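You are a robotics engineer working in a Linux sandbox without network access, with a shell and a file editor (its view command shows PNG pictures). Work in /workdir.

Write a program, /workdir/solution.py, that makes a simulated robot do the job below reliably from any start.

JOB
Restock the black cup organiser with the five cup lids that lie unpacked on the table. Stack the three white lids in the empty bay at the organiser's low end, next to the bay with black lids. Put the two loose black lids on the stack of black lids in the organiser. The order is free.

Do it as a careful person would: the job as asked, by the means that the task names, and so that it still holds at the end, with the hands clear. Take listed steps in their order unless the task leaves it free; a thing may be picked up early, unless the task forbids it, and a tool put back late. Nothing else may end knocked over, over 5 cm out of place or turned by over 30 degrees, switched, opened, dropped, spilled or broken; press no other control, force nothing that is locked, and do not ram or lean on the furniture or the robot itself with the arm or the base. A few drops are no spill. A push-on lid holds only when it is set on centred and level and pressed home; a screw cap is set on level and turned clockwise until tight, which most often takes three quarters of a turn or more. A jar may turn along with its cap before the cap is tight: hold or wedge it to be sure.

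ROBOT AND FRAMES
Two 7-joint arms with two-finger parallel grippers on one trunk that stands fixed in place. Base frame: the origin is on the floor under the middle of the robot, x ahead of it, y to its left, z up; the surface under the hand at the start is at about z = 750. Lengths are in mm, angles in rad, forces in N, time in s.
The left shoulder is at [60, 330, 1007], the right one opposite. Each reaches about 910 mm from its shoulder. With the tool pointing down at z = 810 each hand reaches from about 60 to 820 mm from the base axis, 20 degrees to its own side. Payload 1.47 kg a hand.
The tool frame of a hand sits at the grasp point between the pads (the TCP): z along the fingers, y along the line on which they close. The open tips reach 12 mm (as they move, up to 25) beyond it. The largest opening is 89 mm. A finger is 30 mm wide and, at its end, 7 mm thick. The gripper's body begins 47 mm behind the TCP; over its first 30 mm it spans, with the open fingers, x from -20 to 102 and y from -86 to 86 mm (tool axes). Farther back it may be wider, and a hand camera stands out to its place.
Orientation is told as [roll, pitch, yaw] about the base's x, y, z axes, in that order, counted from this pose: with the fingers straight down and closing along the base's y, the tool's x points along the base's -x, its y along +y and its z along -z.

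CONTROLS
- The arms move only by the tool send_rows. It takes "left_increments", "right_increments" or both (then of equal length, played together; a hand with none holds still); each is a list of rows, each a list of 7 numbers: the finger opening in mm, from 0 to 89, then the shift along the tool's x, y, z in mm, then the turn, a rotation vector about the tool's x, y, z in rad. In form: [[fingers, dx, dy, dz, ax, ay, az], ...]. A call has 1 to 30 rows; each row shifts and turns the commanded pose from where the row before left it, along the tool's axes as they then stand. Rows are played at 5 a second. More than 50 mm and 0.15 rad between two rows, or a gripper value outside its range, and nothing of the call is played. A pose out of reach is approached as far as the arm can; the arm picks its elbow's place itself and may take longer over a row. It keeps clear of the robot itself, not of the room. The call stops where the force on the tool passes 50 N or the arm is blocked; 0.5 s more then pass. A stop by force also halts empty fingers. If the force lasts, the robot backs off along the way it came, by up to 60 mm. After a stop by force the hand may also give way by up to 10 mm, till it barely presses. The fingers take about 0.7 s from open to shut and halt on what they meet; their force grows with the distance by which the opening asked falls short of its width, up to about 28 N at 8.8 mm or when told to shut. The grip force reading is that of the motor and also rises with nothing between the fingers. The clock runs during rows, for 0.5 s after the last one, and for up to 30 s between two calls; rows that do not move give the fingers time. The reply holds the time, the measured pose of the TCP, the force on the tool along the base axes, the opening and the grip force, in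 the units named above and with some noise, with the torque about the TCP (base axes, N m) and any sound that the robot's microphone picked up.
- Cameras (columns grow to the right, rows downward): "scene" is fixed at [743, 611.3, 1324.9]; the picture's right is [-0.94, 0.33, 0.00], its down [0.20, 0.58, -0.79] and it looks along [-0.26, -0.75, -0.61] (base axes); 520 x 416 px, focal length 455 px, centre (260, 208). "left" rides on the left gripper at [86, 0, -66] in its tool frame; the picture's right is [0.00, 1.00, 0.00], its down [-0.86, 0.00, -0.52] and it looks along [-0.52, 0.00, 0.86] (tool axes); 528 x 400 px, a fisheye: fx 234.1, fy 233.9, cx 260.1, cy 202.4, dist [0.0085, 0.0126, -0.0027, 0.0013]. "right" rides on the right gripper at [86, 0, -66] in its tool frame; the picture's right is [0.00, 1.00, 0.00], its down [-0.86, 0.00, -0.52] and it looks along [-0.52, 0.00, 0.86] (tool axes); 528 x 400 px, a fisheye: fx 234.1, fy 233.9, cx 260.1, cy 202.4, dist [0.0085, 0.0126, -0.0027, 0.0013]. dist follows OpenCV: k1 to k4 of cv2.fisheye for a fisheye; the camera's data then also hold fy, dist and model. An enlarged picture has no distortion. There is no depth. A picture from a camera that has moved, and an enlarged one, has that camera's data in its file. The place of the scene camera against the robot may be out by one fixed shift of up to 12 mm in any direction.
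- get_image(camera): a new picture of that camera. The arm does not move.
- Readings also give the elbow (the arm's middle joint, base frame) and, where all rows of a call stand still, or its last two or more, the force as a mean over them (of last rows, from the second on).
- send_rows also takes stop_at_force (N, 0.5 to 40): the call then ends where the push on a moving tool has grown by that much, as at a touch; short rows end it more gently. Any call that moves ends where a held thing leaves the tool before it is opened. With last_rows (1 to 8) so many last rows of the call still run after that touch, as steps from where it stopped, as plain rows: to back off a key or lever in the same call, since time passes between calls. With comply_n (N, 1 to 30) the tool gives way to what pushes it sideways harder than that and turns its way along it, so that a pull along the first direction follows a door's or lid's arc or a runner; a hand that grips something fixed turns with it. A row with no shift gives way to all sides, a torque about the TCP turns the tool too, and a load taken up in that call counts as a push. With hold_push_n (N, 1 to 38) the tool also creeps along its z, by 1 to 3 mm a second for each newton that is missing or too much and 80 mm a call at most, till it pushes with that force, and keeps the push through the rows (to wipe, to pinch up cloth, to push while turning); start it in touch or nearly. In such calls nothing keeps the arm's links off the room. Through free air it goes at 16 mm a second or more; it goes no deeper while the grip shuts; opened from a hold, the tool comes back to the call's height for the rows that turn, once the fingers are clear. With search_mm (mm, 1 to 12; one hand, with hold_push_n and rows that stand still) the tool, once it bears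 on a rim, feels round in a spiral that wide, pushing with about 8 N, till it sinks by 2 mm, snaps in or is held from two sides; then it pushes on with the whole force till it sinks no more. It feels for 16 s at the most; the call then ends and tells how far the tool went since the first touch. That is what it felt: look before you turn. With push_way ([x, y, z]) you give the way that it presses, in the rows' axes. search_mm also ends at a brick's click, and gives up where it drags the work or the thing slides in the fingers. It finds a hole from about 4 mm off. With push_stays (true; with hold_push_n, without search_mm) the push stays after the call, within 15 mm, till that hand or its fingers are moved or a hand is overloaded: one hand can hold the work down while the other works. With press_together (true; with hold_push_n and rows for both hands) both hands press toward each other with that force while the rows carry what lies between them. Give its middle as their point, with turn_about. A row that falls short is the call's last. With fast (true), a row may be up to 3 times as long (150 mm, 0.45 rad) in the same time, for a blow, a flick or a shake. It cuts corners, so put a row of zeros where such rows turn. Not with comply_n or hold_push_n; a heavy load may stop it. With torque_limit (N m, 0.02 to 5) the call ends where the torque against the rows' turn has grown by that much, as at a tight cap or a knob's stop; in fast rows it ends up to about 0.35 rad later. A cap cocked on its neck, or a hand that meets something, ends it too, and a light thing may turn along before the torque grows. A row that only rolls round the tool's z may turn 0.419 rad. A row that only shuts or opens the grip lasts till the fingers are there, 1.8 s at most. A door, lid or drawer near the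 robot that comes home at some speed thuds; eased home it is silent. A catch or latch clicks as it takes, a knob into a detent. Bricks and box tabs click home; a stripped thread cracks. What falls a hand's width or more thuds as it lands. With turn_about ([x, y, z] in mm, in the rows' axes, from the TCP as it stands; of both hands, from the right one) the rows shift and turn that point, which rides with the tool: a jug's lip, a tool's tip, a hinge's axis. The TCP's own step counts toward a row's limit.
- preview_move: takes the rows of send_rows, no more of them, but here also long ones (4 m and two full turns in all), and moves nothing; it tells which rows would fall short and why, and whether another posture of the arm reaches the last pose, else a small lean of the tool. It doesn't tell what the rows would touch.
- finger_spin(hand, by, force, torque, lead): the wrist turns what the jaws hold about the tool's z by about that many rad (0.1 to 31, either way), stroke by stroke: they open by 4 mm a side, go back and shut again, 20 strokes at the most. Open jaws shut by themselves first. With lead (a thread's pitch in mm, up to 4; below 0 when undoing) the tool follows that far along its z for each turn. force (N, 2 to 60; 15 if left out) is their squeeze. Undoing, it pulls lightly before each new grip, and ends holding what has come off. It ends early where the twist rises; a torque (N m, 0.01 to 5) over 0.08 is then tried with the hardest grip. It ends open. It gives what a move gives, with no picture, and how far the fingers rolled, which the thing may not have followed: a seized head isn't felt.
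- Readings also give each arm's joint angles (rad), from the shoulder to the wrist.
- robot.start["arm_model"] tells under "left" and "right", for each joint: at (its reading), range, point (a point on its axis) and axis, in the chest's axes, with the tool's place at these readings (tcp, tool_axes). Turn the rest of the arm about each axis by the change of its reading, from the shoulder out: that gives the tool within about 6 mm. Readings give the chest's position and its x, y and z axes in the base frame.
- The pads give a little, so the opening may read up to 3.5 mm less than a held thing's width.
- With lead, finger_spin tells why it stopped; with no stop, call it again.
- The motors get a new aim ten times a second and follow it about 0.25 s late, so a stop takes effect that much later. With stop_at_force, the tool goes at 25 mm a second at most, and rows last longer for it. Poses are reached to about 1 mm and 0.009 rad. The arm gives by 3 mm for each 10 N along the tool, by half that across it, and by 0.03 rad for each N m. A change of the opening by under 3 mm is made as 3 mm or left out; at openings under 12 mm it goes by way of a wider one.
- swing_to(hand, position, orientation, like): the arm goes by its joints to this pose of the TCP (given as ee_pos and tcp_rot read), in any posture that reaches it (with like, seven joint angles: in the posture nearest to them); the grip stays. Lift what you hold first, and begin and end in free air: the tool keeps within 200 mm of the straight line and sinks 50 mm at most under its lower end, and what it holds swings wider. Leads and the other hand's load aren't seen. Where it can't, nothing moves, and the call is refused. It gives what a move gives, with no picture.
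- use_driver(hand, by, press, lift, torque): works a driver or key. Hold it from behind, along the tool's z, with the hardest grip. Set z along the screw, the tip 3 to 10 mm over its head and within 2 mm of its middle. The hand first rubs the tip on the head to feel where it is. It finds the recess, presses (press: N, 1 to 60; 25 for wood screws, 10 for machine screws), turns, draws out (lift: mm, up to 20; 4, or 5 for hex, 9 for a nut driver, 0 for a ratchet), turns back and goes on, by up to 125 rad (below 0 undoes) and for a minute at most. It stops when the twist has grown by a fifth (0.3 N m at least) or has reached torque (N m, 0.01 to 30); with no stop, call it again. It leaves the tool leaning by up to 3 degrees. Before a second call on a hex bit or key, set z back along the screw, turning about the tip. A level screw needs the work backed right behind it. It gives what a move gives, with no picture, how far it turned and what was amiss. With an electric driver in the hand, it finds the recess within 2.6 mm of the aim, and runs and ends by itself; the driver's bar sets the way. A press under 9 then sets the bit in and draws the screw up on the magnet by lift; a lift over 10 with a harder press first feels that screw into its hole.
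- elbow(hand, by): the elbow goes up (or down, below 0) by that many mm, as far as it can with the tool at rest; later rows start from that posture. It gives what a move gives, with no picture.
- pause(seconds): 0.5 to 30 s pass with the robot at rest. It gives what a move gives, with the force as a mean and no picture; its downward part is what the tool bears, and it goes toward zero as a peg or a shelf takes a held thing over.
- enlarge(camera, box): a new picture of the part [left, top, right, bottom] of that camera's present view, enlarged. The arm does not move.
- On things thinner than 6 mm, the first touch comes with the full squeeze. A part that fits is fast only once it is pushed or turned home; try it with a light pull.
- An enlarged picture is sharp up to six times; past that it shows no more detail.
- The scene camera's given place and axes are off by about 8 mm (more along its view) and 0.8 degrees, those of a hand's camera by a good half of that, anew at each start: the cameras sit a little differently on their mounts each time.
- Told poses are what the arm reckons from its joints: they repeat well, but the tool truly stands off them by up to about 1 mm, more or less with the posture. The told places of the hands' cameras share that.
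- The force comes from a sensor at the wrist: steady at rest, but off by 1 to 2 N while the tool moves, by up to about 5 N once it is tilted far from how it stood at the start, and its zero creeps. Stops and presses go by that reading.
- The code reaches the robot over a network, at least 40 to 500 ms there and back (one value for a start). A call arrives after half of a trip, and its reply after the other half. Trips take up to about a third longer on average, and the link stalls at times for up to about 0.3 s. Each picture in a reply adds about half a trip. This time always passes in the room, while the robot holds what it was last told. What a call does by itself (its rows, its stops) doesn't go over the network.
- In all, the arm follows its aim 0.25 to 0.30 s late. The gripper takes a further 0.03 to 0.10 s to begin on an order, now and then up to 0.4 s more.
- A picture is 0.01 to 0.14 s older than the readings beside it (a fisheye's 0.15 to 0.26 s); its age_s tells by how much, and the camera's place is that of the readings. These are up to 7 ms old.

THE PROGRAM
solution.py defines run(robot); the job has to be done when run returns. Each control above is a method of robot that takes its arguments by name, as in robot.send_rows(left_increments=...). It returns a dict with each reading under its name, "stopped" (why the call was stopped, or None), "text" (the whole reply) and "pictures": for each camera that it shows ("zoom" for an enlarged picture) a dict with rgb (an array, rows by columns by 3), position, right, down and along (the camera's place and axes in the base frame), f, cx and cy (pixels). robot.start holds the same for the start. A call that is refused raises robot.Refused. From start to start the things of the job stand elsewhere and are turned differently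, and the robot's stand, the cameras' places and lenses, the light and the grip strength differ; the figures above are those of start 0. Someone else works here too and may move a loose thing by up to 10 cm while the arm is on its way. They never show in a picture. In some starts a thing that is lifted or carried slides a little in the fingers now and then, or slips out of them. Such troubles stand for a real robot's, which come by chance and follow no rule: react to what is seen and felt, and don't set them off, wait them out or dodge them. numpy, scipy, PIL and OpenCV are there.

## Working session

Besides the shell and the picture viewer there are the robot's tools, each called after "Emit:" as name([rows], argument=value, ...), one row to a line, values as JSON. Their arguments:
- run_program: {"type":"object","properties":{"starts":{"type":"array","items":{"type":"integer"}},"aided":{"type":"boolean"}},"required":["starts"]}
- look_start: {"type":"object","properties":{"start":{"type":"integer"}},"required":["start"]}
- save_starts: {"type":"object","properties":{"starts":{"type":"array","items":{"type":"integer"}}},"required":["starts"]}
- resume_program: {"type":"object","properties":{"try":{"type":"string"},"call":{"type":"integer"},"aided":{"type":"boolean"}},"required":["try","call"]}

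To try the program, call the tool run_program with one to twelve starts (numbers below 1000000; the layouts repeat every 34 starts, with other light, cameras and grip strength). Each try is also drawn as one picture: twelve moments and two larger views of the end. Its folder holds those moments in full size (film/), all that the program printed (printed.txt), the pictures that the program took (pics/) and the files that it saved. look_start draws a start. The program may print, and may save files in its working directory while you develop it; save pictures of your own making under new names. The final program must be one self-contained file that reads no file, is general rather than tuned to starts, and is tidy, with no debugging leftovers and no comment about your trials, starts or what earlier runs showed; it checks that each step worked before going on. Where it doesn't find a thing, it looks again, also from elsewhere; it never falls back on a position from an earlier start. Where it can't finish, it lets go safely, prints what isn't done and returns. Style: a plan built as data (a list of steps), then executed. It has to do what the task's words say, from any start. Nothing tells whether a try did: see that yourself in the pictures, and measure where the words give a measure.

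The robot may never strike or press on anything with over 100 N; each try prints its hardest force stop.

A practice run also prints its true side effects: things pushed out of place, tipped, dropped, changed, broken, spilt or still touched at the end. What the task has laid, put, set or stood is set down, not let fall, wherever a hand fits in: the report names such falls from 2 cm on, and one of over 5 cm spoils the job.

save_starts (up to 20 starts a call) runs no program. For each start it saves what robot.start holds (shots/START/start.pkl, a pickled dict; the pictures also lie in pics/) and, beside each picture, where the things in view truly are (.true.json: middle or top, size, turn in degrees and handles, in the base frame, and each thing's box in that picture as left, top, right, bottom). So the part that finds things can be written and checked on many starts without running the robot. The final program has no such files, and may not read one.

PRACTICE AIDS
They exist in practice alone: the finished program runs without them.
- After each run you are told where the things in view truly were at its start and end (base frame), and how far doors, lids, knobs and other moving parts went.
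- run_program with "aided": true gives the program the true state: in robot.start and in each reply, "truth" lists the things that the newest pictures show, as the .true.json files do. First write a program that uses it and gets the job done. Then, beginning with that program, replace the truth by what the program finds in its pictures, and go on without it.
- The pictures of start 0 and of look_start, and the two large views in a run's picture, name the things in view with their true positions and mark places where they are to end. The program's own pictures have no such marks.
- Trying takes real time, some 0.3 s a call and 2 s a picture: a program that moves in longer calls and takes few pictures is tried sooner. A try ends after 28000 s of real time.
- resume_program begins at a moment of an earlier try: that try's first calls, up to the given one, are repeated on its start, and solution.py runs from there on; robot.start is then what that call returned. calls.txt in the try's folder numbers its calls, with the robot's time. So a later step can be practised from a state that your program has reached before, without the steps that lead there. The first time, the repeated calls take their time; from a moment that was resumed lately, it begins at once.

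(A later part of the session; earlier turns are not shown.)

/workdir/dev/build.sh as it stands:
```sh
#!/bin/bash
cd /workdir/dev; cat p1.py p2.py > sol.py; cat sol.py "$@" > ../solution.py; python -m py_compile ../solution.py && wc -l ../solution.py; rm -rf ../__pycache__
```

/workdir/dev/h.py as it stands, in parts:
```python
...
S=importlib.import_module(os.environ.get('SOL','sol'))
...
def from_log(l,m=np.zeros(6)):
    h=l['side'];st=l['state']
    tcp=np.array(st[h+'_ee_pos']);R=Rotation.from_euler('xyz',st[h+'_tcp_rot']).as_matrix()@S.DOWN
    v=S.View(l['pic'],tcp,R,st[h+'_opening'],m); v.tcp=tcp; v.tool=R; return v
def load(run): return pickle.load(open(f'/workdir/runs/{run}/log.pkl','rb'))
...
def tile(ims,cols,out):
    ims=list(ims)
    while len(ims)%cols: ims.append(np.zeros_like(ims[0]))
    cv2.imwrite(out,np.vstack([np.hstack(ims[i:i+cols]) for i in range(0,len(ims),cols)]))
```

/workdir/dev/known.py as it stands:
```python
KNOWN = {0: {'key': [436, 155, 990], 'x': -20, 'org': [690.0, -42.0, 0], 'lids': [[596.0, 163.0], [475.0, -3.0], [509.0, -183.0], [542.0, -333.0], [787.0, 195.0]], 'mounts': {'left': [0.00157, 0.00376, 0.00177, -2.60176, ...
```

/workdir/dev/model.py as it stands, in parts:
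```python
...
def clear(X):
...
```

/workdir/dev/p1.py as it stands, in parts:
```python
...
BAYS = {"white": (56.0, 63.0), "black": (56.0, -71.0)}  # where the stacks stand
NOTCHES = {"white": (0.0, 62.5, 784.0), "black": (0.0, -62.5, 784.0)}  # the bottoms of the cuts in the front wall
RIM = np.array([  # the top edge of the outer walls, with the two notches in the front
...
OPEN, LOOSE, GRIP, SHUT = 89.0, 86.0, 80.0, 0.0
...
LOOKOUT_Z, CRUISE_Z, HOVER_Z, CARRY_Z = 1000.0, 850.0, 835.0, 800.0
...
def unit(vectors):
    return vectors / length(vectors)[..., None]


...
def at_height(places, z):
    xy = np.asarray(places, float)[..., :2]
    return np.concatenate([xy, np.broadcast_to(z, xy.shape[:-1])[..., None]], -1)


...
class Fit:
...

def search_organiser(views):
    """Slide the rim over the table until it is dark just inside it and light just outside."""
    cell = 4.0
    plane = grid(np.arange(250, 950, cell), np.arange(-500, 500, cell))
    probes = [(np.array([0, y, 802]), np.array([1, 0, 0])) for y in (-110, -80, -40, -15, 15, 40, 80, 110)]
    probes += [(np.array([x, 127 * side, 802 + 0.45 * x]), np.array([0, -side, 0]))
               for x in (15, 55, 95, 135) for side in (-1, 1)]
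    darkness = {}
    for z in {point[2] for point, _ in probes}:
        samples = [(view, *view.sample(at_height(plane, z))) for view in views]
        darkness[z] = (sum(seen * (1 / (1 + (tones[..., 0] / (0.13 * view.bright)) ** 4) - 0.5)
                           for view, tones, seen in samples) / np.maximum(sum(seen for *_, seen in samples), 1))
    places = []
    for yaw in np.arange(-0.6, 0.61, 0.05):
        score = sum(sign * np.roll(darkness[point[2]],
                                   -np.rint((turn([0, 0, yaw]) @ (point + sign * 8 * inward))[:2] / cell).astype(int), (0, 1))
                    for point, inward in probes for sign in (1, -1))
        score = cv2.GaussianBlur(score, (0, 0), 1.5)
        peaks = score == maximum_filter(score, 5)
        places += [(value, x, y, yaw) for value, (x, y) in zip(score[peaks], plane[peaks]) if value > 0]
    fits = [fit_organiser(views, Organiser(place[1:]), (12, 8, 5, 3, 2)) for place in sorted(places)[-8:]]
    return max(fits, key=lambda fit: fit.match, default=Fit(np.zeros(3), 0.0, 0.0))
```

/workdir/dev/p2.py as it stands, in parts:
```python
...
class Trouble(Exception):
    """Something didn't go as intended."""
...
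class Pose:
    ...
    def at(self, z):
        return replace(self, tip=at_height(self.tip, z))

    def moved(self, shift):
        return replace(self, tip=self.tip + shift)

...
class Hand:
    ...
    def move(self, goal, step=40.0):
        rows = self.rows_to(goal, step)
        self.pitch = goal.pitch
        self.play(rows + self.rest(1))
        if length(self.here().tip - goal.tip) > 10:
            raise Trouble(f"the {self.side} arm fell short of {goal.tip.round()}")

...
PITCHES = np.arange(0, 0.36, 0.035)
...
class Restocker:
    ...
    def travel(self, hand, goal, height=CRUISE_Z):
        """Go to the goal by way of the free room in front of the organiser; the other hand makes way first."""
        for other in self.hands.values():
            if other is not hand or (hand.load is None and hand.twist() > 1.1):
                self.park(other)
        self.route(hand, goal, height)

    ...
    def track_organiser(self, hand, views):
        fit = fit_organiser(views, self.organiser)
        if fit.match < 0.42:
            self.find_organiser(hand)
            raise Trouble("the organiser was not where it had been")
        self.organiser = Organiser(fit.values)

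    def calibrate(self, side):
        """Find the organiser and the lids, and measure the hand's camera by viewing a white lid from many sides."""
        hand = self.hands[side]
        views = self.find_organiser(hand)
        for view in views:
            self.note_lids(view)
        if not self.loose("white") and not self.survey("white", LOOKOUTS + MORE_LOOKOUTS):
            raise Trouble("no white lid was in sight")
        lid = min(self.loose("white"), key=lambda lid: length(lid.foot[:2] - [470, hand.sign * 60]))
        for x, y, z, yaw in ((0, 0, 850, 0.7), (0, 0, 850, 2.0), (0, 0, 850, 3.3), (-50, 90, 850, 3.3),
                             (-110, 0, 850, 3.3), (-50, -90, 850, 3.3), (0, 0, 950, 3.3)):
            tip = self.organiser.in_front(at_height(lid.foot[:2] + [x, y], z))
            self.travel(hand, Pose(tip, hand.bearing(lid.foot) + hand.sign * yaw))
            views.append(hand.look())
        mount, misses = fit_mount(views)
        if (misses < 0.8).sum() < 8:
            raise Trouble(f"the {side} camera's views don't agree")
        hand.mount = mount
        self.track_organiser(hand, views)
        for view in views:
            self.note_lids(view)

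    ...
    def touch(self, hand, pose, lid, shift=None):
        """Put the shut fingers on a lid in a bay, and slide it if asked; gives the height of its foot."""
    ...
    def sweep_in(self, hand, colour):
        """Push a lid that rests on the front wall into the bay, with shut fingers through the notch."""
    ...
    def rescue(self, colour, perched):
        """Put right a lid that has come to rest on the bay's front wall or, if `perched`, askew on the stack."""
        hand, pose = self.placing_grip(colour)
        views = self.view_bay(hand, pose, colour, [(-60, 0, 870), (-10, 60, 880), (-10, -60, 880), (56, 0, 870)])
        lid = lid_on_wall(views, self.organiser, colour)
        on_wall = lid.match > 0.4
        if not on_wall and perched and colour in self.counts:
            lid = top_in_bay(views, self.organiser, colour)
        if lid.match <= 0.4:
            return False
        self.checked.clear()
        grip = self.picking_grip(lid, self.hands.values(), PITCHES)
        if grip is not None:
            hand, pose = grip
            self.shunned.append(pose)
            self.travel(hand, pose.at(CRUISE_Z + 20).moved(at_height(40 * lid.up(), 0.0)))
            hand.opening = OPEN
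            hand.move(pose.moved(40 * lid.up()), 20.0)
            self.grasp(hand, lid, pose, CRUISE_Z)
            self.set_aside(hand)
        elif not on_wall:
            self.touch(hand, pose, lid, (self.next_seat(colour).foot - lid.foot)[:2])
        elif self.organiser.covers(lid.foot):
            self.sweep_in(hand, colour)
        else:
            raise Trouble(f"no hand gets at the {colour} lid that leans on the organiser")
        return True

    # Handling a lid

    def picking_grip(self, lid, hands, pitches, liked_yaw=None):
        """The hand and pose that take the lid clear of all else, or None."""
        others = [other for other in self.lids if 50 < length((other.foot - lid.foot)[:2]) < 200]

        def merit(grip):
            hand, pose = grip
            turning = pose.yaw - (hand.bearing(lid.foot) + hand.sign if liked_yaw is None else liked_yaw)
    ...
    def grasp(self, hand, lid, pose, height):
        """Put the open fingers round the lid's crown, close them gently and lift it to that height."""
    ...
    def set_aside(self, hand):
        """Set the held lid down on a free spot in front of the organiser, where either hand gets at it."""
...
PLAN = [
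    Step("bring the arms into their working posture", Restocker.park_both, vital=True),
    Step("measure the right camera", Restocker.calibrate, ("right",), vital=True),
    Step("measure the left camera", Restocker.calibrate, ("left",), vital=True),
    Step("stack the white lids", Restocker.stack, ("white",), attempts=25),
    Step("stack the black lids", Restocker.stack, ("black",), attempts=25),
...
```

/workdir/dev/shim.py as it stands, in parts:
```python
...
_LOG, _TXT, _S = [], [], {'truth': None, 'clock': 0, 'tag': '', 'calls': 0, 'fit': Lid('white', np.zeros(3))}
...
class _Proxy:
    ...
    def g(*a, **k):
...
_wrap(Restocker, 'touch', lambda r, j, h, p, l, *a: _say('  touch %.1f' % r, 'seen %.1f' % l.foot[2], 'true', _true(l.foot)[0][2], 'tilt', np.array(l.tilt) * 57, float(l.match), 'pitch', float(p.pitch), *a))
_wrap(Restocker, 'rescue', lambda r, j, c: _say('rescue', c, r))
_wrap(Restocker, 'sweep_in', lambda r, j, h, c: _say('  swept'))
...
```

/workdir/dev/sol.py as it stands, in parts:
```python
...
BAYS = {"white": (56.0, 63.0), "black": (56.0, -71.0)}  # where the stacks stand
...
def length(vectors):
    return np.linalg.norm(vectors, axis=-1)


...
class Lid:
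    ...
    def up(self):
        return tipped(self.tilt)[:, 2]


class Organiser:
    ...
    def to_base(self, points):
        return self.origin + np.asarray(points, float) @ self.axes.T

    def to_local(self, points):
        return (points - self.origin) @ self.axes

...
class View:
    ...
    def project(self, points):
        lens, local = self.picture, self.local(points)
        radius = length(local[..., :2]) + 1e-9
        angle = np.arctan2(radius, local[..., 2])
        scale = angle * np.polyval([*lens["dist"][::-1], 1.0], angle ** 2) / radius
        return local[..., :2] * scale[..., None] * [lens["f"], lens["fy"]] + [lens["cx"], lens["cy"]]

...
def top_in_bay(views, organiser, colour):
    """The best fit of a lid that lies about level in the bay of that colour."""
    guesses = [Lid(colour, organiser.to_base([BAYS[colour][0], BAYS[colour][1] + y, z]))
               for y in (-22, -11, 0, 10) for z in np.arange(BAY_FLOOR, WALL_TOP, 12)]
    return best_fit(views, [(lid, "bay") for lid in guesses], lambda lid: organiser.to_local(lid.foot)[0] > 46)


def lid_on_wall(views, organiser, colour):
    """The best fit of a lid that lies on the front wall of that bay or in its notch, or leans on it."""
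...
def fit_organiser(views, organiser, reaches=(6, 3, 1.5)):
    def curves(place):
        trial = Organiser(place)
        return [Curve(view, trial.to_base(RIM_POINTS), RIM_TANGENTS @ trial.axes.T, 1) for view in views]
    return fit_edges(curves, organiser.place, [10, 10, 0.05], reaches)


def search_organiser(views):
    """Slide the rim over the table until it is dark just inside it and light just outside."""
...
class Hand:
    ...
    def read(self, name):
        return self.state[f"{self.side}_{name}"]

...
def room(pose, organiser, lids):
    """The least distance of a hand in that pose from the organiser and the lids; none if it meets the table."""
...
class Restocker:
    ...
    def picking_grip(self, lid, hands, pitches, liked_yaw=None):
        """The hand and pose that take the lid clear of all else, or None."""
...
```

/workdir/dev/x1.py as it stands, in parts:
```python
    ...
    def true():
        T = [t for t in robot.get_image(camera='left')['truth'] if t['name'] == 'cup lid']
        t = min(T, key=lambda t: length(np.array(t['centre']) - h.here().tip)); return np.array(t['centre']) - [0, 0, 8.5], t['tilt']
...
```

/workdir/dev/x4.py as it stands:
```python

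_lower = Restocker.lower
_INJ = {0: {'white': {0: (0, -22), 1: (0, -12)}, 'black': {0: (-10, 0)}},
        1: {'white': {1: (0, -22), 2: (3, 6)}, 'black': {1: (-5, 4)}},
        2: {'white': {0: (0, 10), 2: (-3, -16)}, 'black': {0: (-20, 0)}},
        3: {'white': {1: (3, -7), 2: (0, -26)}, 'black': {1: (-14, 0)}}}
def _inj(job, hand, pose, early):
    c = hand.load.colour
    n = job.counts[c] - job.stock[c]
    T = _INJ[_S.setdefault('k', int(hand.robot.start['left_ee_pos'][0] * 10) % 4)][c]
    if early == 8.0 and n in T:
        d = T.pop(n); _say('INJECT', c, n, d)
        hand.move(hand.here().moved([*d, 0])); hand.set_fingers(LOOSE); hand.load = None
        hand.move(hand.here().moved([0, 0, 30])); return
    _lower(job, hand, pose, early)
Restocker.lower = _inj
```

```bash
cd /workdir/runs; echo == 9; grep -E "INJECT|wall i|grasp stray|swept|TROUBLE|touch.*\] [0-9.]+ pitch [0-9.]+ \[|inspect.*True" 026_start9/log.txt | awk '$1>600' | cut -c1-120; echo == 10;  grep -E "INJECT black|inspect.*black" 026_start10/log.txt | cut -c1-130; echo == 14; grep -E "INJECT|grasp stray|TROUBLE in [gi]|touch.*pitch [0-9.]+ \[|inspect.*True" 026_start14/log.txt | cut -c1-110 | awk 'NR<9 || NR>24'; grep "wall i" 026_start14/log.txt | awk 'NR%25==1'; echo == 33; grep -E "INJECT|wall i|grasp stray|swept|TROUBLE|touch.*pitch [0-9.]+ \[|inspect.*True" 026_start33/log.txt | cut -c1-110
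```

```text
== 9
 616 #356   wall i91 [ 41.8  49.8 764.7] [24.8  0.6] 0.40 err [-9.7  8.1  2.4] 11
 637 #362   swept
 670 #386   wall i97 [ 42.3  48.4 762.4] [25.   1.4] 0.39 err [-7.   1.1  9.1] 0
 686 #390   grasp stray right yaw -0.74 pitch 0.14 room 3.67
 729 #416 inspect i99 white org [590.4 -42.5   0.1] True n 1 [643.7   6.1 753. ] [-0.  0.] 0.94 err [-0.3  0.1  0.5] til
 786 #450 inspect i104 white org [589.4 -42.5   0.2] True n 2 [644.    6.8 759. ] [-0.  0.] 0.93 err [-1.   0.8  0.5] ti
 836 #481 inspect i109 white org [589.  -42.4   0.1] True n 3 [643.1   6.9 765. ] [-0. -0.] 0.95 err [-0.9 -0.1  0.5] ti
 859 #493 inspect i111 black org [590.2 -42.5   0.1] True n 6 [ 646.6 -113.1  783. ] [-0.  0.] 0.64 err [0.6 0.9 0.5] ti
 884 #511 INJECT black 0 (-10, 0)
 917 #536   wall i120 [ 49.8 -71.6 792.5] [-12.7   2.7] 0.80 err [ 2.  -1.3 -1.3] 11
 938 #541   swept
 966 #563   wall i126 [ 49.1 -79.9 776.9] [ 8.4 15.3] 0.36 err [-7.5 -6.8 -0. ] 0
 989 #568   grasp stray left yaw 2.40 pitch 0.11 room 2.62
1037 #595 inspect i128 black org [590.2 -42.1   0.1] True n 6 [ 648.3 -112.6  783. ] [-0.  0.] 0.59 err [0.3 0.4 0.5] ti
1084 #627 inspect i133 black org [590.4 -41.9  -0. ] True n 7 [ 648.9 -111.8  789. ] [-0.  0.] 0.72 err [ 0.9  0.2 -0.5]
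1184 #681 inspect i140 black org [590.2 -42.4   0. ] True n 8 [ 649.5 -113.1  795. ] [ 0. -0.] 0.60 err [ 0.5 -1.1 -0.5]
1215 #695 inspect i142 white org [589.3 -42.5   0.2] True n 3 [643.1   6.7 765. ] [-0.  0.] 0.94 err [-0.9  0.7  0.5] ti
== 10
 789 #538 inspect i113 black org [590.2   7.8  -0.1] True n 6 [646.  -63.1 783. ] [-0.  0.] 0.56 err [ 0.  -0.1  0.5] tilt 0
 830 #570 inspect i118 black org [590.3   7.8  -0.1] True n 7 [646.  -62.8 789. ] [-0.  0.] 0.65 err [-0.   0.2  0.5] tilt 0
 893 #610 INJECT black 1 (-5, 4)
 910 #624 inspect i125 black org [590.4   7.7  -0.2] False n 7 [646.  -62.8 789. ] [-0.  0.] 0.65 err [-0.   0.2  0.5] tilt 0
 992 #668 inspect i131 black org [590.4   7.6  -0.2] True n 7 [646.1 -64.9 789. ] [-0. -0.] 0.55 err [ 0.1 -1.9  0.5] tilt 0
1044 #703 inspect i136 black org [590.4   7.6  -0. ] True n 8 [646.7 -66.6 795. ] [ 0. -0.] 0.45 err [ 0.7 -1.6  0.5] tilt 0
== 14
  87 #49 inspect i19 white org [689.9  57.9  -0.1] True n 0 empty
 107 #62 INJECT white 0 (0, 10)
 131 #77 inspect i24 white org [689.9  58.   -0.2] True n 1 [746.6 130.2 753. ] [-0. -0.] 0.98 err [-0.4  0.2 
 188 #113 inspect i29 white org [689.9  57.6  -0.2] True n 2 [746.7 131.2 759. ] [-0. -0.] 0.98 err [-0.3 -0.8
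 233 #143 INJECT white 2 (-3, -16)
 277 #169   grasp stray left yaw 0.43 pitch 0.00 room 6.35
 284 #173 TROUBLE in grasp the fingers closed on nothing
 684 #382   grasp stray right yaw -0.12 pitch 0.35 room 4.05
4777 #2559 inspect i575 black org [690.3  58.4   0.1] True n 6 [746.8 -12.6 783. ] [0. 0.] 0.66 err [0.8 0.4 0
4824 #2589 inspect i580 black org [690.4  58.4   0. ] True n 7 [747.1 -12.6 789. ] [0. 0.] 0.69 err [0.1 0.4 0
4877 #2620 inspect i585 black org [690.3  58.5   0. ] True n 8 [748.  -11.7 795. ] [0. 0.] 0.60 err [1.  1.3 0
4905 #2633 inspect i587 white org [690.3  58.1  -0.1] True n 3 [745.8 121.  765. ] [-0. -0.] 0.95 err [-0.2  0
 261 #165   wall i43 [ 45.5  52.3 778.2] [-0.8 -5.6] 0.42 err [-6.6 -2.1  9.7] 19
1511 #827   wall i193 [ 46.6  50.9 778.9] [ 1.4 -6.2] 0.42 err [-6.9 -1.6 11.4] 19
2752 #1483   wall i343 [ 47.6  51.4 777. ] [ 0.1 -8.5] 0.41 err [-6.1 -1.4  9.4] 19
3978 #2135   wall i493 [ 46.   62.  778.4] [-3.2 -7.2] 0.46 err [-9.3 -7.6 10.8] 12
== 33
  73 #50 inspect i19 white org [639.9   8.6   0.1] True n 0 empty
  91 #66 TROUBLE in stack the left arm was stopped: stopped in row 4 (left hand): the held thing left the tool
 109 #79 inspect i24 white org [639.8   8.3   0.1] True n 1 [696.1  74.  753. ] [0. 0.] 0.91 err [-0.9  1.   0
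 126 #94 TROUBLE in stack the left arm was stopped: stopped in row 4 (left hand): the held thing left the tool
 144 #108 inspect i29 white org [640.    9.3  -0.3] True n 1 [696.5  74.  753. ] [0. 0.] 0.75 err [-0.5  1.   
 174 #130   wall i37 [-14.7  97.1 780.7] [-39.6  -9.1] 0.86 err [-0.   0.5 -0.8] 42
 193 #135   grasp stray right yaw -1.74 pitch 0.35 room 14.72
 238 #163 inspect i39 white org [639.8   8.5  -0. ] True n 1 [696.7  73.8 753. ] [-0.  0.] 0.89 err [-0.3  0.8
 255 #179 INJECT white 1 (3, -7)
 284 #205   wall i48 [ 45.8  60.1 762.1] [20. -6.] 0.27 err [-9.   1.4  0. ] 11
 307 #210   grasp stray right yaw -0.39 pitch 0.11 room 5.31
 349 #237 inspect i50 white org [639.8   8.3   0. ] True n 1 [698.7  74.1 753. ] [0. 0.] 0.91 err [-0.3  0.1  
 394 #270 inspect i55 white org [639.7   8.9  -0.1] True n 2 [698.8  74.9 759. ] [-0.  0.] 0.82 err [-0.2  0.9
 413 #285 INJECT white 2 (0, -26)
 436 #307   wall i64 [ 49.5  57.5 774.5] [-2.  13.5] 0.41 err [-10.   -6.   15.7] 0
 450 #311   grasp stray left yaw 0.55 pitch 0.11 room 2.81
 455 #315 TROUBLE in grasp the fingers closed on nothing
 476 #336   wall i70 [ 44.2  50.1 772. ] [ 14.3 -15.1] 0.33 err [-13.3  10.4   4. ] 19
 493 #342   touch 775.4 seen 758.3 true 758.50 tilt [-12.8  10.2] 0.54 pitch 0.18 [ 2.3 -1. ]
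 511 #361   wall i76 [ 42.7  51.8 772.6] [ 15.3 -14.5] 0.36 err [-14.1   9.    4.5] 19
 532 #366   grasp stray right yaw -0.81 pitch 0.11 room 2.56
 574 #393 inspect i78 white org [640.   9.   0.] True n 2 [700.9  76.5 759. ] [-0. -0.] 0.88 err [-0.1  0.5  0
 592 #408 TROUBLE in lower the lid met something on its way down
 621 #428 inspect i83 white org [640.1   9.6  -0.2] True n 2 [700.7  77.  759. ] [0. 0.] 0.74 err [-0.3  1.   
 665 #463 inspect i88 white org [640.2   8.9  -0. ] True n 3 [700.7  76.2 765. ] [-0. -0.] 0.89 err [-1.3  0.2
 685 #475 inspect i90 black org [639.6   8.3  -0.1] True n 6 [696.7 -62.2 783. ] [-0.  0.] 0.64 err [0.7 0.8 0
 699 #486 TROUBLE in stack the right arm was stopped: stopped in row 7 (right hand): the held thing left the t
 714 #498 inspect i94 black org [639.9   8.6  -0.1] True n 6 [696.9 -62.3 783. ] [-0.  0.] 0.67 err [0.9 0.7 0
 759 #534 inspect i100 black org [639.7   8.6  -0.1] True n 7 [697.4 -61.8 789. ] [-0.  0.] 0.68 err [0.4 1.2 
 783 #549 TROUBLE in stack the left arm was stopped: stopped in row 6 (left hand): the held thing left the too
 809 #563 inspect i104 black org [640.3   7.8  -0. ] True n 7 [698.  -63.9 789. ] [-0. -0.] 0.56 err [ 1.  -0.
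 848 #583 TROUBLE in stack the right arm was stopped: stopped in row 4 (right hand): the held thing left the t
 881 #599 inspect i110 black org [641.1   7.8  -0.1] True n 7 [698.2 -63.7 789. ] [-0. -0.] 0.69 err [ 1.2 -0.
 921 #621 INJECT black 1 (-14, 0)
 941 #642   wall i120 [ 45.5 -71.3 803.6] [-5.2 -1.9] 0.70 err [ 2.4  0.5 -0.9] 2
 959 #646   grasp stray right yaw -2.20 pitch 0.07 room 9.11
 996 #668 inspect i122 black org [641.    7.5   0. ] True n 7 [698.3 -63.7 789. ] [-0. -0.] 0.70 err [ 1.3 -0.
1034 #698 inspect i127 black org [640.8   7.8   0.1] True n 8 [699.6 -64.  795. ] [-0. -0.] 0.66 err [ 1.6 -1.
1061 #712 inspect i129 white org [640.4  10.1  -0. ] True n 3 [701.4  77.4 765. ] [-0.  0.] 0.76 err [0.4 1.4 
```

```bash
cd /workdir/dev; cat > t20.py <<'E'
from h import *
import sys
ORG={9:[590,-42,0],10:[590,8,0],14:[690,58,0],33:[640,8,0],26:[690,8,0],27:[690,8,0],30:[690,8,0],31:[690,-42,0]}
for run in sys.argv[1:]:
    L=load(run); st=int(run.split('start')[1])%34
    C=[l for l in L if l['tag']=='calibrate']
    for side in ('right','left'):
        V=[l for l in C if l['side']==side]; m=[l for l in L if l['side']==side][-1]['mount']
        print(run,side,len(V),'raw',['%.2f'%S.fit_organiser([from_log(l)],S.Organiser(ORG[st]),(12,8,5,3,2)).match for l in V[:6]],
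          'cal',['%.2f/%.1f'%(f.match,f.seen) for f in [S.fit_organiser([from_log(l,m)],S.Organiser(ORG[st])) for l in V[-9:]]])
        f=S.search_organiser([from_log(l) for l in V[:2]]); print('    search',f.values*[1,1,57],'%.2f'%f.match,'mount',m*[57,57,57,1,1,1], 'track %.2f'%S.fit_organiser([from_log(l,m) for l in V[-9:]],S.Organiser(f.values)).match)
E
python t20.py 026_start9 026_start10 026_start33
```

```text
026_start9 right 9 raw ['0.80', '0.88', '0.85', '0.80', '0.00', '0.00'] cal ['0.81/0.7', '0.95/0.6', '0.87/0.1', '0.85/0.3', '0.00/0.0', '0.00/0.0', '0.00/0.0', '0.00/0.0', '0.74/0.4']
    search [594.1 -37.9  -0.3] 0.64 mount [-0.3  0.1 -0.1 -4.3 -0.4 -2.8] track 0.72
026_start9 left 20 raw ['0.80', '0.71', '0.70', '0.79', '0.00', '0.00'] cal ['0.83/0.4', '0.96/0.7', '0.79/0.3', '0.97/0.2', '0.99/0.2', '0.00/0.0', '0.00/0.0', '0.00/0.0', '0.90/0.4']
    search [536.5 -38.2   1.1] 0.59 mount [-0.1  0.2 -0.4  1.  -2.5  9.9] track 0.21
026_start10 right 9 raw ['0.72', '0.90', '0.97', '0.82', '0.00', '0.00'] cal ['0.75/0.6', '0.96/0.7', '0.97/0.1', '0.82/0.4', '0.00/0.0', '0.00/0.0', '0.00/0.0', '0.00/0.0', '0.77/0.1']
    search [595.3   3.7  -0.3] 0.74 mount [ 0.1 -0.4 -0.   5.4 -2.4 -2. ] track 0.78
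026_start10 left 15 raw ['0.64', '0.72', '0.66', '0.97', '0.84', '0.99'] cal ['0.62/0.6', '0.83/0.6', '0.93/0.4', '0.88/0.3', '0.58/0.0', '0.00/0.0', '0.00/0.0', '0.00/0.0', '0.98/0.3']
    search [574.5   6.3   0.6] 0.49 mount [-0.6  0.  -0.3  2.9  6.9 -4.4] track 0.25
026_start33 right 9 raw ['0.93', '0.96', '0.69', '0.59', '0.80', '0.00'] cal ['0.93/0.6', '0.93/0.5', '0.77/0.3', '0.85/0.3', '0.81/0.1', '0.00/0.0', '0.00/0.0', '0.00/0.0', '0.95/0.5']
    search [633.3   7.5   0.4] 0.85 mount [0.  0.6 0.5 0.7 2.9 5.1] track 0.74
026_start33 left 9 raw ['0.91', '0.92', '0.67', '0.79', '0.76', '0.00'] cal ['0.97/0.7', '0.99/0.5', '0.71/0.2', '0.89/0.3', '0.91/0.1', '0.00/0.0', '0.00/0.0', '0.00/0.0', '0.97/0.3']
    search [638.    6.9   0.2] 0.61 mount [-0.1  0.2  0.1 -2.4 -1.7  8.4] track 0.88
```

```bash
cd /workdir/dev; python - <<'E'
from h import *
ims=[]
for run,org in (('026_start9',[590,-42,0]),('026_start10',[590,8,0])):
    L=load(run); V=[from_log(l) for l in L if l['side']=='left'][:2]
    f=S.search_organiser(V); g=S.fit_organiser(V,S.Organiser(org),(12,8,5,3,2)); print(f.values,f.match,g.values,g.match)
    for v in V:
        im=v.picture['rgb'][...,::-1].copy(); im=(255*(im/255.)**.6).astype(np.uint8)
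        for o,c in ((f.values,(0,0,255)),(g.values,(0,255,0))):
            for p in v.project(S.Organiser(o).to_base(S.RIM_POINTS))[::2]: cv2.circle(im,tuple(p.round().astype(int).tolist()),1,c,-1)
        ims.append(im)
tile(ims,2,'m1.png')
E
```

```text
[536.5 -38.2   0. ] 0.5946636233265663 [585.2 -49.   -0. ] 0.4465022664631805
[574.5   6.3   0. ] 0.4910979575847391 [585.3   6.3  -0. ] 0.433406373132699
```

View /workdir/dev/m1.png

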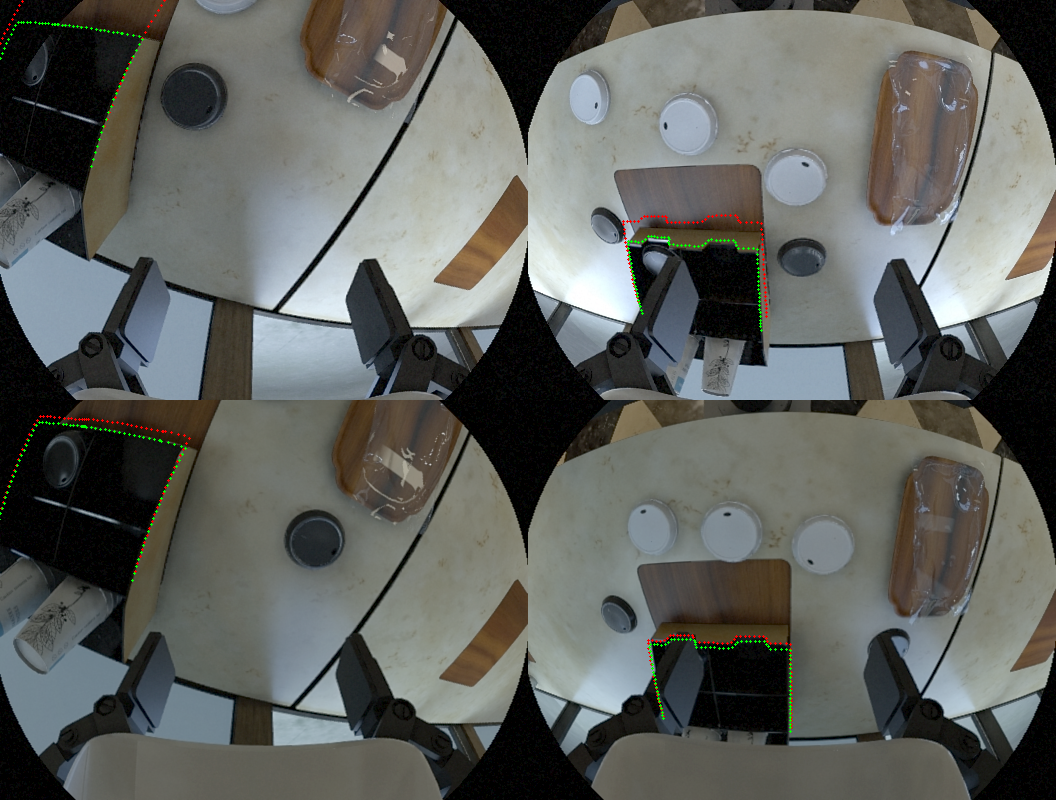

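```bash
cd /workdir/dev; python - <<'E'
s=open('p1.py').read()
old=s[s.index("    fits = [fit_organiser(views, Organiser(place[1:])"):]
new='''    return max((fit_view_by_view(views, Organiser(place[1:])) for place in sorted(places)[-8:]),
               key=lambda fit: fit.seen * fit.match)
'''
s=s.replace(old,new).replace(" in zip(score[peaks], plane[peaks]) if value > 0]"," in zip(score[peaks], plane[peaks])]")
s=s.replace('''def search_organiser(views):''','''def fit_view_by_view(views, organiser):
    """The mean of the fits to the single views; a camera not yet measured makes these differ."""
    fits = [fit_organiser([view], organiser, (12, 8, 5, 3, 2)) for view in views]
    seen = np.array([fit.seen + 1e-6 for fit in fits])
    weights = seen * [fit.match + 1e-6 for fit in fits]
    return Fit(np.average([fit.values for fit in fits], 0, weights ** 2), seen.mean(), weights.sum() / seen.sum())


def search_organiser(views):''')
open('p1.py','w').write(s)
E
./build.sh shim.py; cat > t20.py <<'E'
from h import *
import sys,glob,json
def true_org(st):
    for c in ('scene','left','right'):
        for t in json.load(open(f'../shots/{st}/pics/000_{c}.true.json'))['things']:
            if t['name']=='front left organiser bay': return np.array([t['top'][0]-56,t['top'][1]-55,0])
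for run in sys.argv[1:]:
    L=load(run); org=true_org(int(run.split('start')[1])%34)
    C=[l for l in L if l['tag']=='calibrate']; out=[]
    for side in ('right','left'):
        V=[l for l in C if l['side']==side]; m=[l for l in L if l['side']==side][-1]['mount']
        if not V: continue
        f=S.search_organiser([from_log(l) for l in V[:2]]); g=S.fit_organiser([from_log(l,m) for l in V[-9:]],S.Organiser(f.values))
        out.append('%s %.2f -> %s %.2f'%((f.values-org)*[1,1,57],f.match,(g.values-org)*[1,1,57],g.match))
    print(run,' | '.join(out))
L=load('019_start0')
for a,b in ((6,8),(11,13),(20,22),(20,23),(20,24)):
    f=S.search_organiser([from_log(l,l['mount']) for l in L[a:b]]); print(f.values,'%.2f'%f.match)
E
python t20.py 008_start1 008_start2 008_start4 008_start5 008_start8 008_start23 013_start0 $(cd ../runs; ls -d 025* 026*)
```

```text
1118 ../solution.pyTraceback (most recent call last):
  File "/workdir/dev/t20.py", line 11, in <module>
    V=[l for l in C if l['side']==side]; m=[l for l in L if l['side']==side][-1]['mount']
                                           ~~~~~~~~~~~~~~~~~~~~~~~~~~~~~~~~~~~~~^^^^^^^^^
KeyError: 'mount'
```

```bash
cd /workdir/dev; python t20.py 013_start0 013_start1 $(cd ../runs; ls -d 025* 026*); python - <<'E'
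from h import *
exec(open('known.py').read())
for st in (2,4,5,8,23):
    L=load('008_start%d'%st); out=[]
    for side in ('right','left'):
        V=[from_log(l) for l in L if l['side']==side]
        V=[v for v in V if v.tcp[2]>990][:2]
        f=S.search_organiser(V); out.append('%d %s %.2f'%(len(V),(f.values-KNOWN[st]['org'])*[1,1,57],f.match))
    print(st,out)
E
```

```text
013_start0 [-1.8  0.6 -0.4] 0.64 -> [1.6 0.1 0.2] 0.80 | [0.1 1.1 0.3] 0.99 -> [0.5 0.4 0. ] 0.88
013_start1 [-0.6 -2.9 -0.4] 0.97 -> [ 0.6 -0.3  0.1] 0.80 | [ 8.9 -4.  -0.2] 0.91 -> [ 0.9 -0.2  0.5] 0.89
025_start26 [ 1.6  4.5 -0.4] 0.89 -> [ 0.4  0.  -0.1] 0.93 | [-7.8 -4.2 -0.4] 0.98 -> [-2.  -0.8  0.1] 0.93
025_start27 [-0.7 -4.9 -0.1] 0.99 -> [ 0.1 -0.1 -0.1] 0.98 | [-4.4 -0.  -0.3] 0.99 -> [-0.3 -1.6 -0.1] 0.83
025_start30 [-1.7 -4.5 -0.5] 0.99 -> [ 0.8 -1.6 -0.4] 0.98 | [-3.1  4.5  0.3] 0.92 -> [ 0.3 -0.9 -0.1] 0.88
025_start31 [-0.1 -0.8  0.6] 0.81 -> [ 2.   0.9 -0. ] 0.88 | [-1.8 -1.7 -0.2] 0.91 -> [ 0.4 -0.9 -0. ] 0.93
026_start10 [ 5.5 -3.6 -0.4] 0.82 -> [ 1.  -0.6 -0.3] 0.78 | [-12.7  -1.8  -1. ] 0.69 -> [ 0.3 -0.5 -0.2] 0.80
026_start14 [ 1.2 -0.9 -0.3] 0.97 -> [ 1.  -0.8 -0.2] 0.86 | [0.6 3.4 0. ] 0.78 -> [ 0.8 -1.   0.1] 0.98
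026_start33 [-4.8 -0.5  0.2] 0.95 -> [0.7 1.3 0.1] 0.75 | [ 0.6 -0.5  0.6] 0.93 -> [-0.8  1.3  0.3] 0.89
026_start9 [ 1.5  4.  -0.1] 0.82 -> [1.1 0.1 0.3] 0.73 | [ 1.7 -6.4  0. ] 0.75 -> [-1.   0.1  0.1] 0.86
[691.3 -41.    0. ] 0.70
[691.1 -41.    0. ] 0.71
[711.8 -39.6   0. ] 0.43
[717.7 -39.1   0. ] 0.47
[694.1 -41.1  -0. ] 0.57
2 ['1 [-6.3 -0.9 -0.3] 0.98', '1 [-8.7 -6.1 -0.5] 0.87']
4 ['1 [ 1.9 -1.  -0.4] 0.77', '1 [ 1.4 -5.1 -0.2] 0.93']
5 ['1 [ 5.2 -2.6 -0.2] 0.89', '1 [ 2.4 -6.4  0.1] 0.78']
8 ['1 [-5.1 -0.9  1.2] 0.99', '1 [-4.1 -2.4 -1.4] 0.98']
23 ['1 [-0.   6.5  0.1] 0.72', '1 [-1.8 -3.4 -0.6] 0.92']
```

```bash
cd /workdir/dev; cat > t21.py <<'E'
from h import *
import sys,json
from t20 import true_org
class R: pass
r=R(); r.start=pickle.load(open('../shots/0/start.pkl','rb'))
for run in sys.argv[1:]:
    L=load(run); org=S.Organiser(true_org(int(run.split('start')[1])%34)); i=0; last=None
    j=S.Restocker(r); j.organiser=org
    while i<len(L):
        if L[i]['tag']!='rescue': i+=1; continue
        G=L[i:i+4]; i+=4
        V=[from_log(l,l['mount']) for l in G]
        c='white' if org.to_local(V[0].tcp)[1]>0 else 'black'
        T={tuple(t['centre']):t for l in G for t in l['truth'] if t['name']=='cup lid'}
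        T=[t for k,t in T.items() if -60<org.to_local(np.array(k))[0]<110 and abs(org.to_local(np.array(k))[1]-S.BAYS[c][1])<60]
        if not T: continue
        t=max(T,key=lambda t:t['centre'][2]); key=np.array(t['centre'])
        if last is not None and S.length(key-last)<2.5: continue
        last=key
        w,b=S.lid_on_wall(V,org,c),S.top_in_bay(V,org,c)
        e=lambda l:l.foot+8.5*l.up()-key
        best=max(w,b,key=lambda l:l.match); g=j.picking_grip(best,j.hands.values(),S.PITCHES)
        print(run[4:],i-4,c[0],org.to_local(key),t['tilt'],'| wall %.2f'%w.match,e(w),'| bay %.2f'%b.match,e(b),np.array(b.tilt)*57,'| room','%.1f'%S.room(g[1],org,[]) if g else None)
E
sed -i 's/^for run in sys.argv\[1:\]:/for run in sys.argv[1:]*(__name__=="__main__"):/; /^L=load/,$d' t20.py; time python t21.py 026_start9 026_start10 026_start14 026_start33 020_start0 021_start8 022_start5 023_start23
```

```text
start9 46 w [ 58.  34. 770.] 11 | wall 0.39 [-10.9   8.7   2.8] | bay 0.96 [-0.4  0.8  0.1] [ 3.2 -9.5] | room None
start9 82 w [ 55.  40. 770.] 11 | wall 0.42 [-9.7  7.6  3.5] | bay 0.97 [-0.1 -0.1 -0.1] [ 3.5 -9.6] | room 2.6
start9 117 b [ 46. -70. 802.] 11 | wall 0.80 [ 2.  -1.3 -1.3] | bay 0.80 [ 2.  -1.3 -1.3] [-12.7   2.7] | room None
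start9 123 b [ 51. -71. 800.] 11 | wall 0.38 [ -0.3   0.1 -12.9] | bay 0.81 [ 1.6 -0.6 -1.1] [-13.1   1.6] | room 2.7
start10 36 w [ 56.  39. 773.] 14 | wall 0.34 [-10.7   8.6  13.4] | bay 0.89 [ 0.9 -0.4 -0.9] [ -1.  -13.8] | room None
start10 42 w [ 56.  60. 772.] 14 | wall 0.46 [-12.1  -4.8  12.8] | bay 0.97 [-0.5 -0.2  0.7] [ -0.9 -13. ] | room 10.4
start10 101 w [ 57.  70. 776.] 11 | wall 0.35 [-12.  -11.9  13.4] | bay 0.96 [-0.6 -0.9  0.8] [-0.2 10.8] | room 2.6
start10 126 b [ 49. -67. 806.] 12 | wall 0.37 [ -3.4  -2.3 -10.5] | bay 0.78 [-0.6 -1.9  1. ] [-10.8   2.1] | room 2.9
start14 40 w [ 52.  53. 777.] 19 | wall 0.42 [-6.7 -2.3  9.9] | bay 0.91 [ 0.1 -0.  -0.3] [ -4.7 -17.9] | room None
start14 154 w [ 54.  51. 776.] 19 | wall 0.46 [-6.1 -1.1  8.9] | bay 0.91 [-0.6  0.   0.7] [ -4.4 -17.9] | room None
start14 472 w [ 55.  68. 776.] 12 | wall 0.47 [-9.  -7.4 10. ] | bay 0.99 [ 0.5 -0.2  0. ] [ -4.2 -11.4] | room 5.6
start14 570 b [ 36. -70. 810.] 2 | wall 0.78 [ 2.4 -1.7 -2.3] | bay 0.33 [ 20.1 -15.8 -31.1] [ 2.  20.2] | room 8.5
start33 34 w [-20.  96. 788.] 42 | wall 0.86 [-0.   0.5 -0.8] | bay 0.72 [ 77.1 -30.1 -27.3] [0.6 0.4] | room 14.7
start33 45 w [ 58.  59. 770.] 11 | wall 0.28 [-9.2  1.2  0.6] | bay 0.93 [ 1.   1.  -1.3] [  0.5 -10.4] | room 4.2
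start33 61 w [ 58.  40. 776.] 19 | wall 0.42 [-9.  20.   6.7] | bay 0.87 [-0.   0.8 -0.6] [ -1.2 -18.4] | room None
start33 117 b [ 43. -72. 813.] 2 | wall 0.69 [ 2.5  0.7 -1.2] | bay 0.70 [ 2.4  0.6 -1.1] [-5.2 -1.9] | room 9.1
start0 2 w [-17.  57. 793.] 55 | wall 0.68 [-1.5  0.5  1.2] | bay 0.23 [ 67.6 -18.9 -33.5] [ 16.3 -11.3] | room 15.0
start0 10 b [-18. -63. 793.] 55 | wall 0.55 [ 0.4 -0.2 -1.1] | bay 0.70 [75.8 -7.5 -2.6] [-2.7  2.1] | room 3.6
start8 2 w [ 35.  63. 789.] 39 | wall 0.80 [-0.1 -0.3 -0.6] | bay 0.20 [ 16.5  11.  -16.4] [ 9.2 -2.4] | room None
start8 10 b [ 25. -71. 810.] 3 | wall 0.71 [ 0.7 -0.4 -1. ] | bay 0.47 [ 30.4  -1.  -13. ] [ 9.2 -0.8] | room 15.2
start5 2 w [ 59.  72. 761.] 0 | wall 0.29 [-54.7 -35.5  51.7] | bay 0.96 [ 0.1 -1.   0.4] [-0.1  0.3] | room 2.9
start5 10 b [ 11. -72. 811.] 4 | wall 0.67 [ 0.9  0.3 -1.3] | bay 0.50 [ 45.4   1.7 -19.2] [0.  2.5] | room 16.6
start23 2 w [ 60.  59. 761.] 0 | wall 0.29 [-40.  -18.2  41.3] | bay 0.96 [ 0.8 -0.2 -0. ] [-0.7  0.2] | room 2.8
start23 10 b [ 38. -72. 810.] 2 | wall 0.77 [ 1.9 -1.4 -3. ] | bay 0.26 [ 17.    7.7 -23.9] [-11.5  -0.6] | room 7.9
real	3m30.961s
user	3m30.647s
sys	0m0.412s
```

```bash
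cd /workdir/dev; python - <<'E'
s=open('p1.py').read()
s=s.replace('''NOTCHES = {''','''PLAY = {"white": ((52, 35), (60, 75)), "black": ((52, -75), (60, -67))}  # how far the walls let a lid's middle go
NOTCHES = {''')
open('p1.py','w').write(s)
s=open('p2.py').read()
old=s[s.index("        lid = lid_on_wall(views, self.organiser, colour)"):s.index("    # Handling a lid")]
new='''        lid, top = lid_on_wall(views, self.organiser, colour), top_in_bay(views, self.organiser, colour)
        if lid.match < 0.4 or (lid.match <= top.match and length(lid.foot - top.foot) < 30):
            lid = top
            if lid.match < 0.5 or not perched:
                return False
        self.checked.clear()
        grip, place = self.picking_grip(lid, self.hands.values(), PITCHES), self.organiser.to_local(lid.foot)[:2]
        if grip is not None:
            hand, pose = grip
            self.shunned.append(pose)
            self.travel(hand, pose.at(CRUISE_Z + 20).moved(at_height(40 * lid.up(), 0.0)))
            hand.opening = OPEN
            hand.move(pose.moved(40 * lid.up()), 20.0)
            self.grasp(hand, lid, pose, CRUISE_Z)
            self.set_aside(hand)
        elif place[0] > 48:  # slide it uphill until a wall holds back the stack under it
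            uphill = -unit((lid.up() @ self.organiser.axes)[:2] + 1e-6)
            goal = self.organiser.to_base([*np.clip(place + 45 * uphill, *PLAY[colour]), 0.0])
            self.touch(hand, pose, lid, (goal - lid.foot)[:2])
        elif place[0] > 0:
            self.sweep_in(hand, colour)
        else:
            raise Trouble(f"no hand gets at the {colour} lid that leans on the organiser")
        return True

'''
s=s.replace(old,new)
s=s.replace('''        hand.mount = mount
        self.track_organiser(hand, views)
''','''        hand.mount = mount
        self.organiser = Organiser(fit_view_by_view(views, self.organiser).values)
        self.track_organiser(hand, views)
''')
open('p2.py','w').write(s)
E
cat >> x4.py <<'E'
_pg = Restocker.picking_grip
def _nogrip(job, lid, *a):
    if _S['tag'] == 'rescue' and job.organiser.to_local(lid.foot)[0] > 48 and _S.get('skip', 0) < 2:
        _S['skip'] = _S.get('skip', 0) + 1; return None
    return _pg(job, lid, *a)
Restocker.picking_grip = _nogrip
_inj0 = Restocker.lower
def _inj1(*a): _S['skip'] = 0; _inj0(*a)
Restocker.lower = _inj1
for _st in PLAN: _st.attempts = min(_st.attempts, 9)
E
sed -i "s/^_wrap(Restocker, 'rescue', lambda r, j, c:/_wrap(Restocker, 'rescue', lambda r, j, c, *a:/" shim.py; ./build.sh shim.py x4.py
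```

```text
1147 ../solution.py
```

Emit:
run_program(starts=[12,13,15], aided=true)

```text
start 12: the program ran to its end; ended at 1053 s after 589 calls; force stops 0; side effects: bag lid white was dropped, not set down; picture: runs/027_start12/film.png
truly, at the start (base frame, mm): cup lid middle [560.0, 268.0, 758.0], turned -165.0 degrees; front left organiser bay top [696.0, 113.0, 753.0], turned -90.0 degrees; cup lid middle [539.0, 92.0, 758.0], turned -121.0 degrees; cup lid middle [492.0, -67.0, 758.0], turned 50.0 degrees; cup lid middle [611.0, -220.0, 758.0], turned 122.0 degrees; cup lid middle [698.0, 280.0, 758.0], turned 26.0 degrees; cup lid middle [696.0, -13.0, 785.0], turned 30.0 degrees; cup lid middle [696.0, -13.0, 791.0], turned 120.0 degrees; plastic bag middle [480.0, 448.0, 765.0]; wooden tray middle [478.0, 436.0, 758.0], turned -90.0 degrees
truly, at the end (base frame, mm): cup lid middle [699.0, 122.0, 767.0], turned -168.0 degrees; front left organiser bay top [696.0, 113.0, 753.0], turned -90.0 degrees; cup lid middle [699.0, 122.0, 773.0], turned 53.0 degrees; cup lid middle [696.0, -13.0, 797.0], turned 124.0 degrees; front right organiser bay top [696.0, -13.0, 753.0], turned -90.0 degrees; cup lid middle [696.0, -13.0, 803.0], turned 12.0 degrees; cup lid middle [696.0, -13.0, 761.0], turned 34.0 degrees; cup lid middle [696.0, -13.0, 767.0], turned 124.0 degrees; cup lid middle [696.0, -13.0, 773.0], turned -146.0 degrees; cup lid middle [696.0, -13.0, 779.0], turned -56.0 degrees; cup lid middle [696.0, -13.0, 785.0], turned 34.0 degrees; cup lid middle [696.0, -13.0, 791.0], turned 124.0 degrees; plastic bag middle [480.0, 448.0, 765.0]; wooden tray middle [478.0, 436.0, 758.0], turned -90.0 degrees; sponge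 middle [385.0, -870.0, 766.0]
stack the white lids: the white stack had to be moved off the wall
stack the white lids: the white stack had to be moved off the wall
stack the black lids: the black stack had to be moved off the wall
All five lids are stacked.

start 13: the program ran to its end; ended at 921 s after 625 calls; force stops 0; side effects: none; picture: runs/027_start13/film.png
truly, at the start (base frame, mm): cup lid middle [544.0, 163.0, 758.0], turned -101.0 degrees; front left organiser bay top [696.0, 113.0, 753.0], turned -90.0 degrees; cup lid middle [396.0, 145.0, 758.0], turned -176.0 degrees; cup lid middle [469.0, 13.0, 758.0], turned -4.0 degrees; cup lid middle [602.0, -185.0, 758.0], turned -27.0 degrees; cup lid middle [742.0, 294.0, 758.0], turned -76.0 degrees; cup lid middle [696.0, -13.0, 785.0], turned 30.0 degrees; cup lid middle [696.0, -13.0, 791.0], turned 120.0 degrees; plastic bag middle [480.0, 448.0, 765.0]; wooden tray middle [478.0, 436.0, 758.0], turned -89.0 degrees; paper cup middle [876.0, -13.0, 923.0], turned 112.0 degrees; paper cup middle [876.0, -13.0, 907.0], turned 157.0 degrees; paper cup middle [876.0, -13.0, 892.0], turned -157.0 degrees
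truly, at the end (base frame, mm): front left organiser bay top [696.0, 114.0, 753.0], turned -90.0 degrees; cup lid middle [697.0, 133.0, 769.0], turned -172.0 degrees; cup lid middle [697.0, 133.0, 775.0], turned 8.0 degrees; cup lid middle [700.0, -18.0, 797.0], turned -33.0 degrees; front right organiser bay top [695.0, -12.0, 753.0], turned -90.0 degrees; cup lid middle [695.0, -17.0, 805.0], turned -76.0 degrees; cup lid middle [700.0, -18.0, 761.0], turned 31.0 degrees; cup lid middle [700.0, -18.0, 767.0], turned 121.0 degrees; cup lid middle [700.0, -18.0, 773.0], turned -149.0 degrees; cup lid middle [700.0, -18.0, 779.0], turned -59.0 degrees; cup lid middle [700.0, -18.0, 785.0], turned 31.0 degrees; cup lid middle [700.0, -18.0, 791.0], turned 121.0 degrees; plastic bag middle [480.0, 448.0, 765.0]; wooden tray middle [478.0, 436.0, 758.0], turned -89.0 degrees; sponge middle [385.0, -870.0, 766.0]
stack the white lids: the left arm was stopped: stopped in row 4 (left hand): the held thing left the tool; the commanded pose is now the measured one
stack the white lids: the left arm was stopped: stopped in row 3 (left hand): the held thing left the tool; the commanded pose is now the measured one
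stack the white lids: the white lid has moved
stack the white lids: the white lid is not where it was
stack the white lids: the white stack doesn't grow
stack the black lids: the right arm was stopped: stopped in row 3 (right hand): the held thing left the tool; the commanded pose is now the measured one
All five lids are stacked.

start 15: the program ran to its end; ended at 841 s after 486 calls; force stops 0; side effects: none; picture: runs/027_start15/film.png
truly, at the start (base frame, mm): cup lid middle [566.0, 191.0, 758.0], turned 106.0 degrees; front left organiser bay top [696.0, 63.0, 753.0], turned -90.0 degrees; cup lid middle [480.0, 61.0, 758.0], turned 167.0 degrees; cup lid middle [452.0, -89.0, 758.0], turned -120.0 degrees; cup lid middle [653.0, -259.0, 758.0], turned 36.0 degrees; front right organiser bay top [695.0, -63.0, 753.0], turned -90.0 degrees; cup lid middle [755.0, 275.0, 758.0], turned -43.0 degrees; cup lid middle [696.0, -63.0, 785.0], turned 30.0 degrees; cup lid middle [696.0, -63.0, 791.0], turned 120.0 degrees; plastic bag middle [480.0, 398.0, 765.0]; wooden tray middle [478.0, 386.0, 758.0], turned -90.0 degrees; paper cup middle [876.0, 42.0, 907.0], turned 67.0 degrees; paper cup middle [876.0, -63.0, 923.0], turned 112.0 degrees; paper cup middle [876.0, 42.0, 892.0], turned 112.0 degrees; paper cup middle [876.0, -63.0, 907.0], turned 157.0 degrees; paper cup middle [876.0, 42.0, 876.0], turned 157.0 degrees
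truly, at the end (base frame, mm): cup lid middle [699.0, 85.0, 767.0], turned 99.0 degrees; front left organiser bay top [696.0, 63.0, 753.0], turned -90.0 degrees; cup lid middle [699.0, 79.0, 776.0], turned -116.0 degrees; cup lid middle [698.0, -63.0, 797.0], turned 33.0 degrees; front right organiser bay top [695.0, -63.0, 753.0], turned -90.0 degrees; cup lid middle [698.0, -63.0, 803.0], turned -56.0 degrees; cup lid middle [697.0, -63.0, 761.0], turned 30.0 degrees; cup lid middle [697.0, -63.0, 767.0], turned 120.0 degrees; cup lid middle [697.0, -63.0, 773.0], turned -150.0 degrees; cup lid middle [697.0, -63.0, 779.0], turned -60.0 degrees; cup lid middle [697.0, -63.0, 785.0], turned 30.0 degrees; cup lid middle [698.0, -63.0, 791.0], turned 120.0 degrees; plastic bag middle [480.0, 398.0, 765.0]; wooden tray middle [478.0, 386.0, 758.0], turned -90.0 degrees
measure the right camera: the right camera's views don't agree
measure the right camera: the right camera's views don't agree
measure the right camera: the right camera's views don't agree
stack the white lids: the fingers closed on nothing
stack the white lids: the white lid is not where it was
stack the black lids: the right arm was stopped: stopped in row 5 (right hand): the held thing left the tool; the commanded pose is now the measured one
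stack the black lids: the left arm was stopped: stopped in row 6 (left hand): the held thing left the tool; the commanded pose is now the measured one
All five lids are stacked.
```

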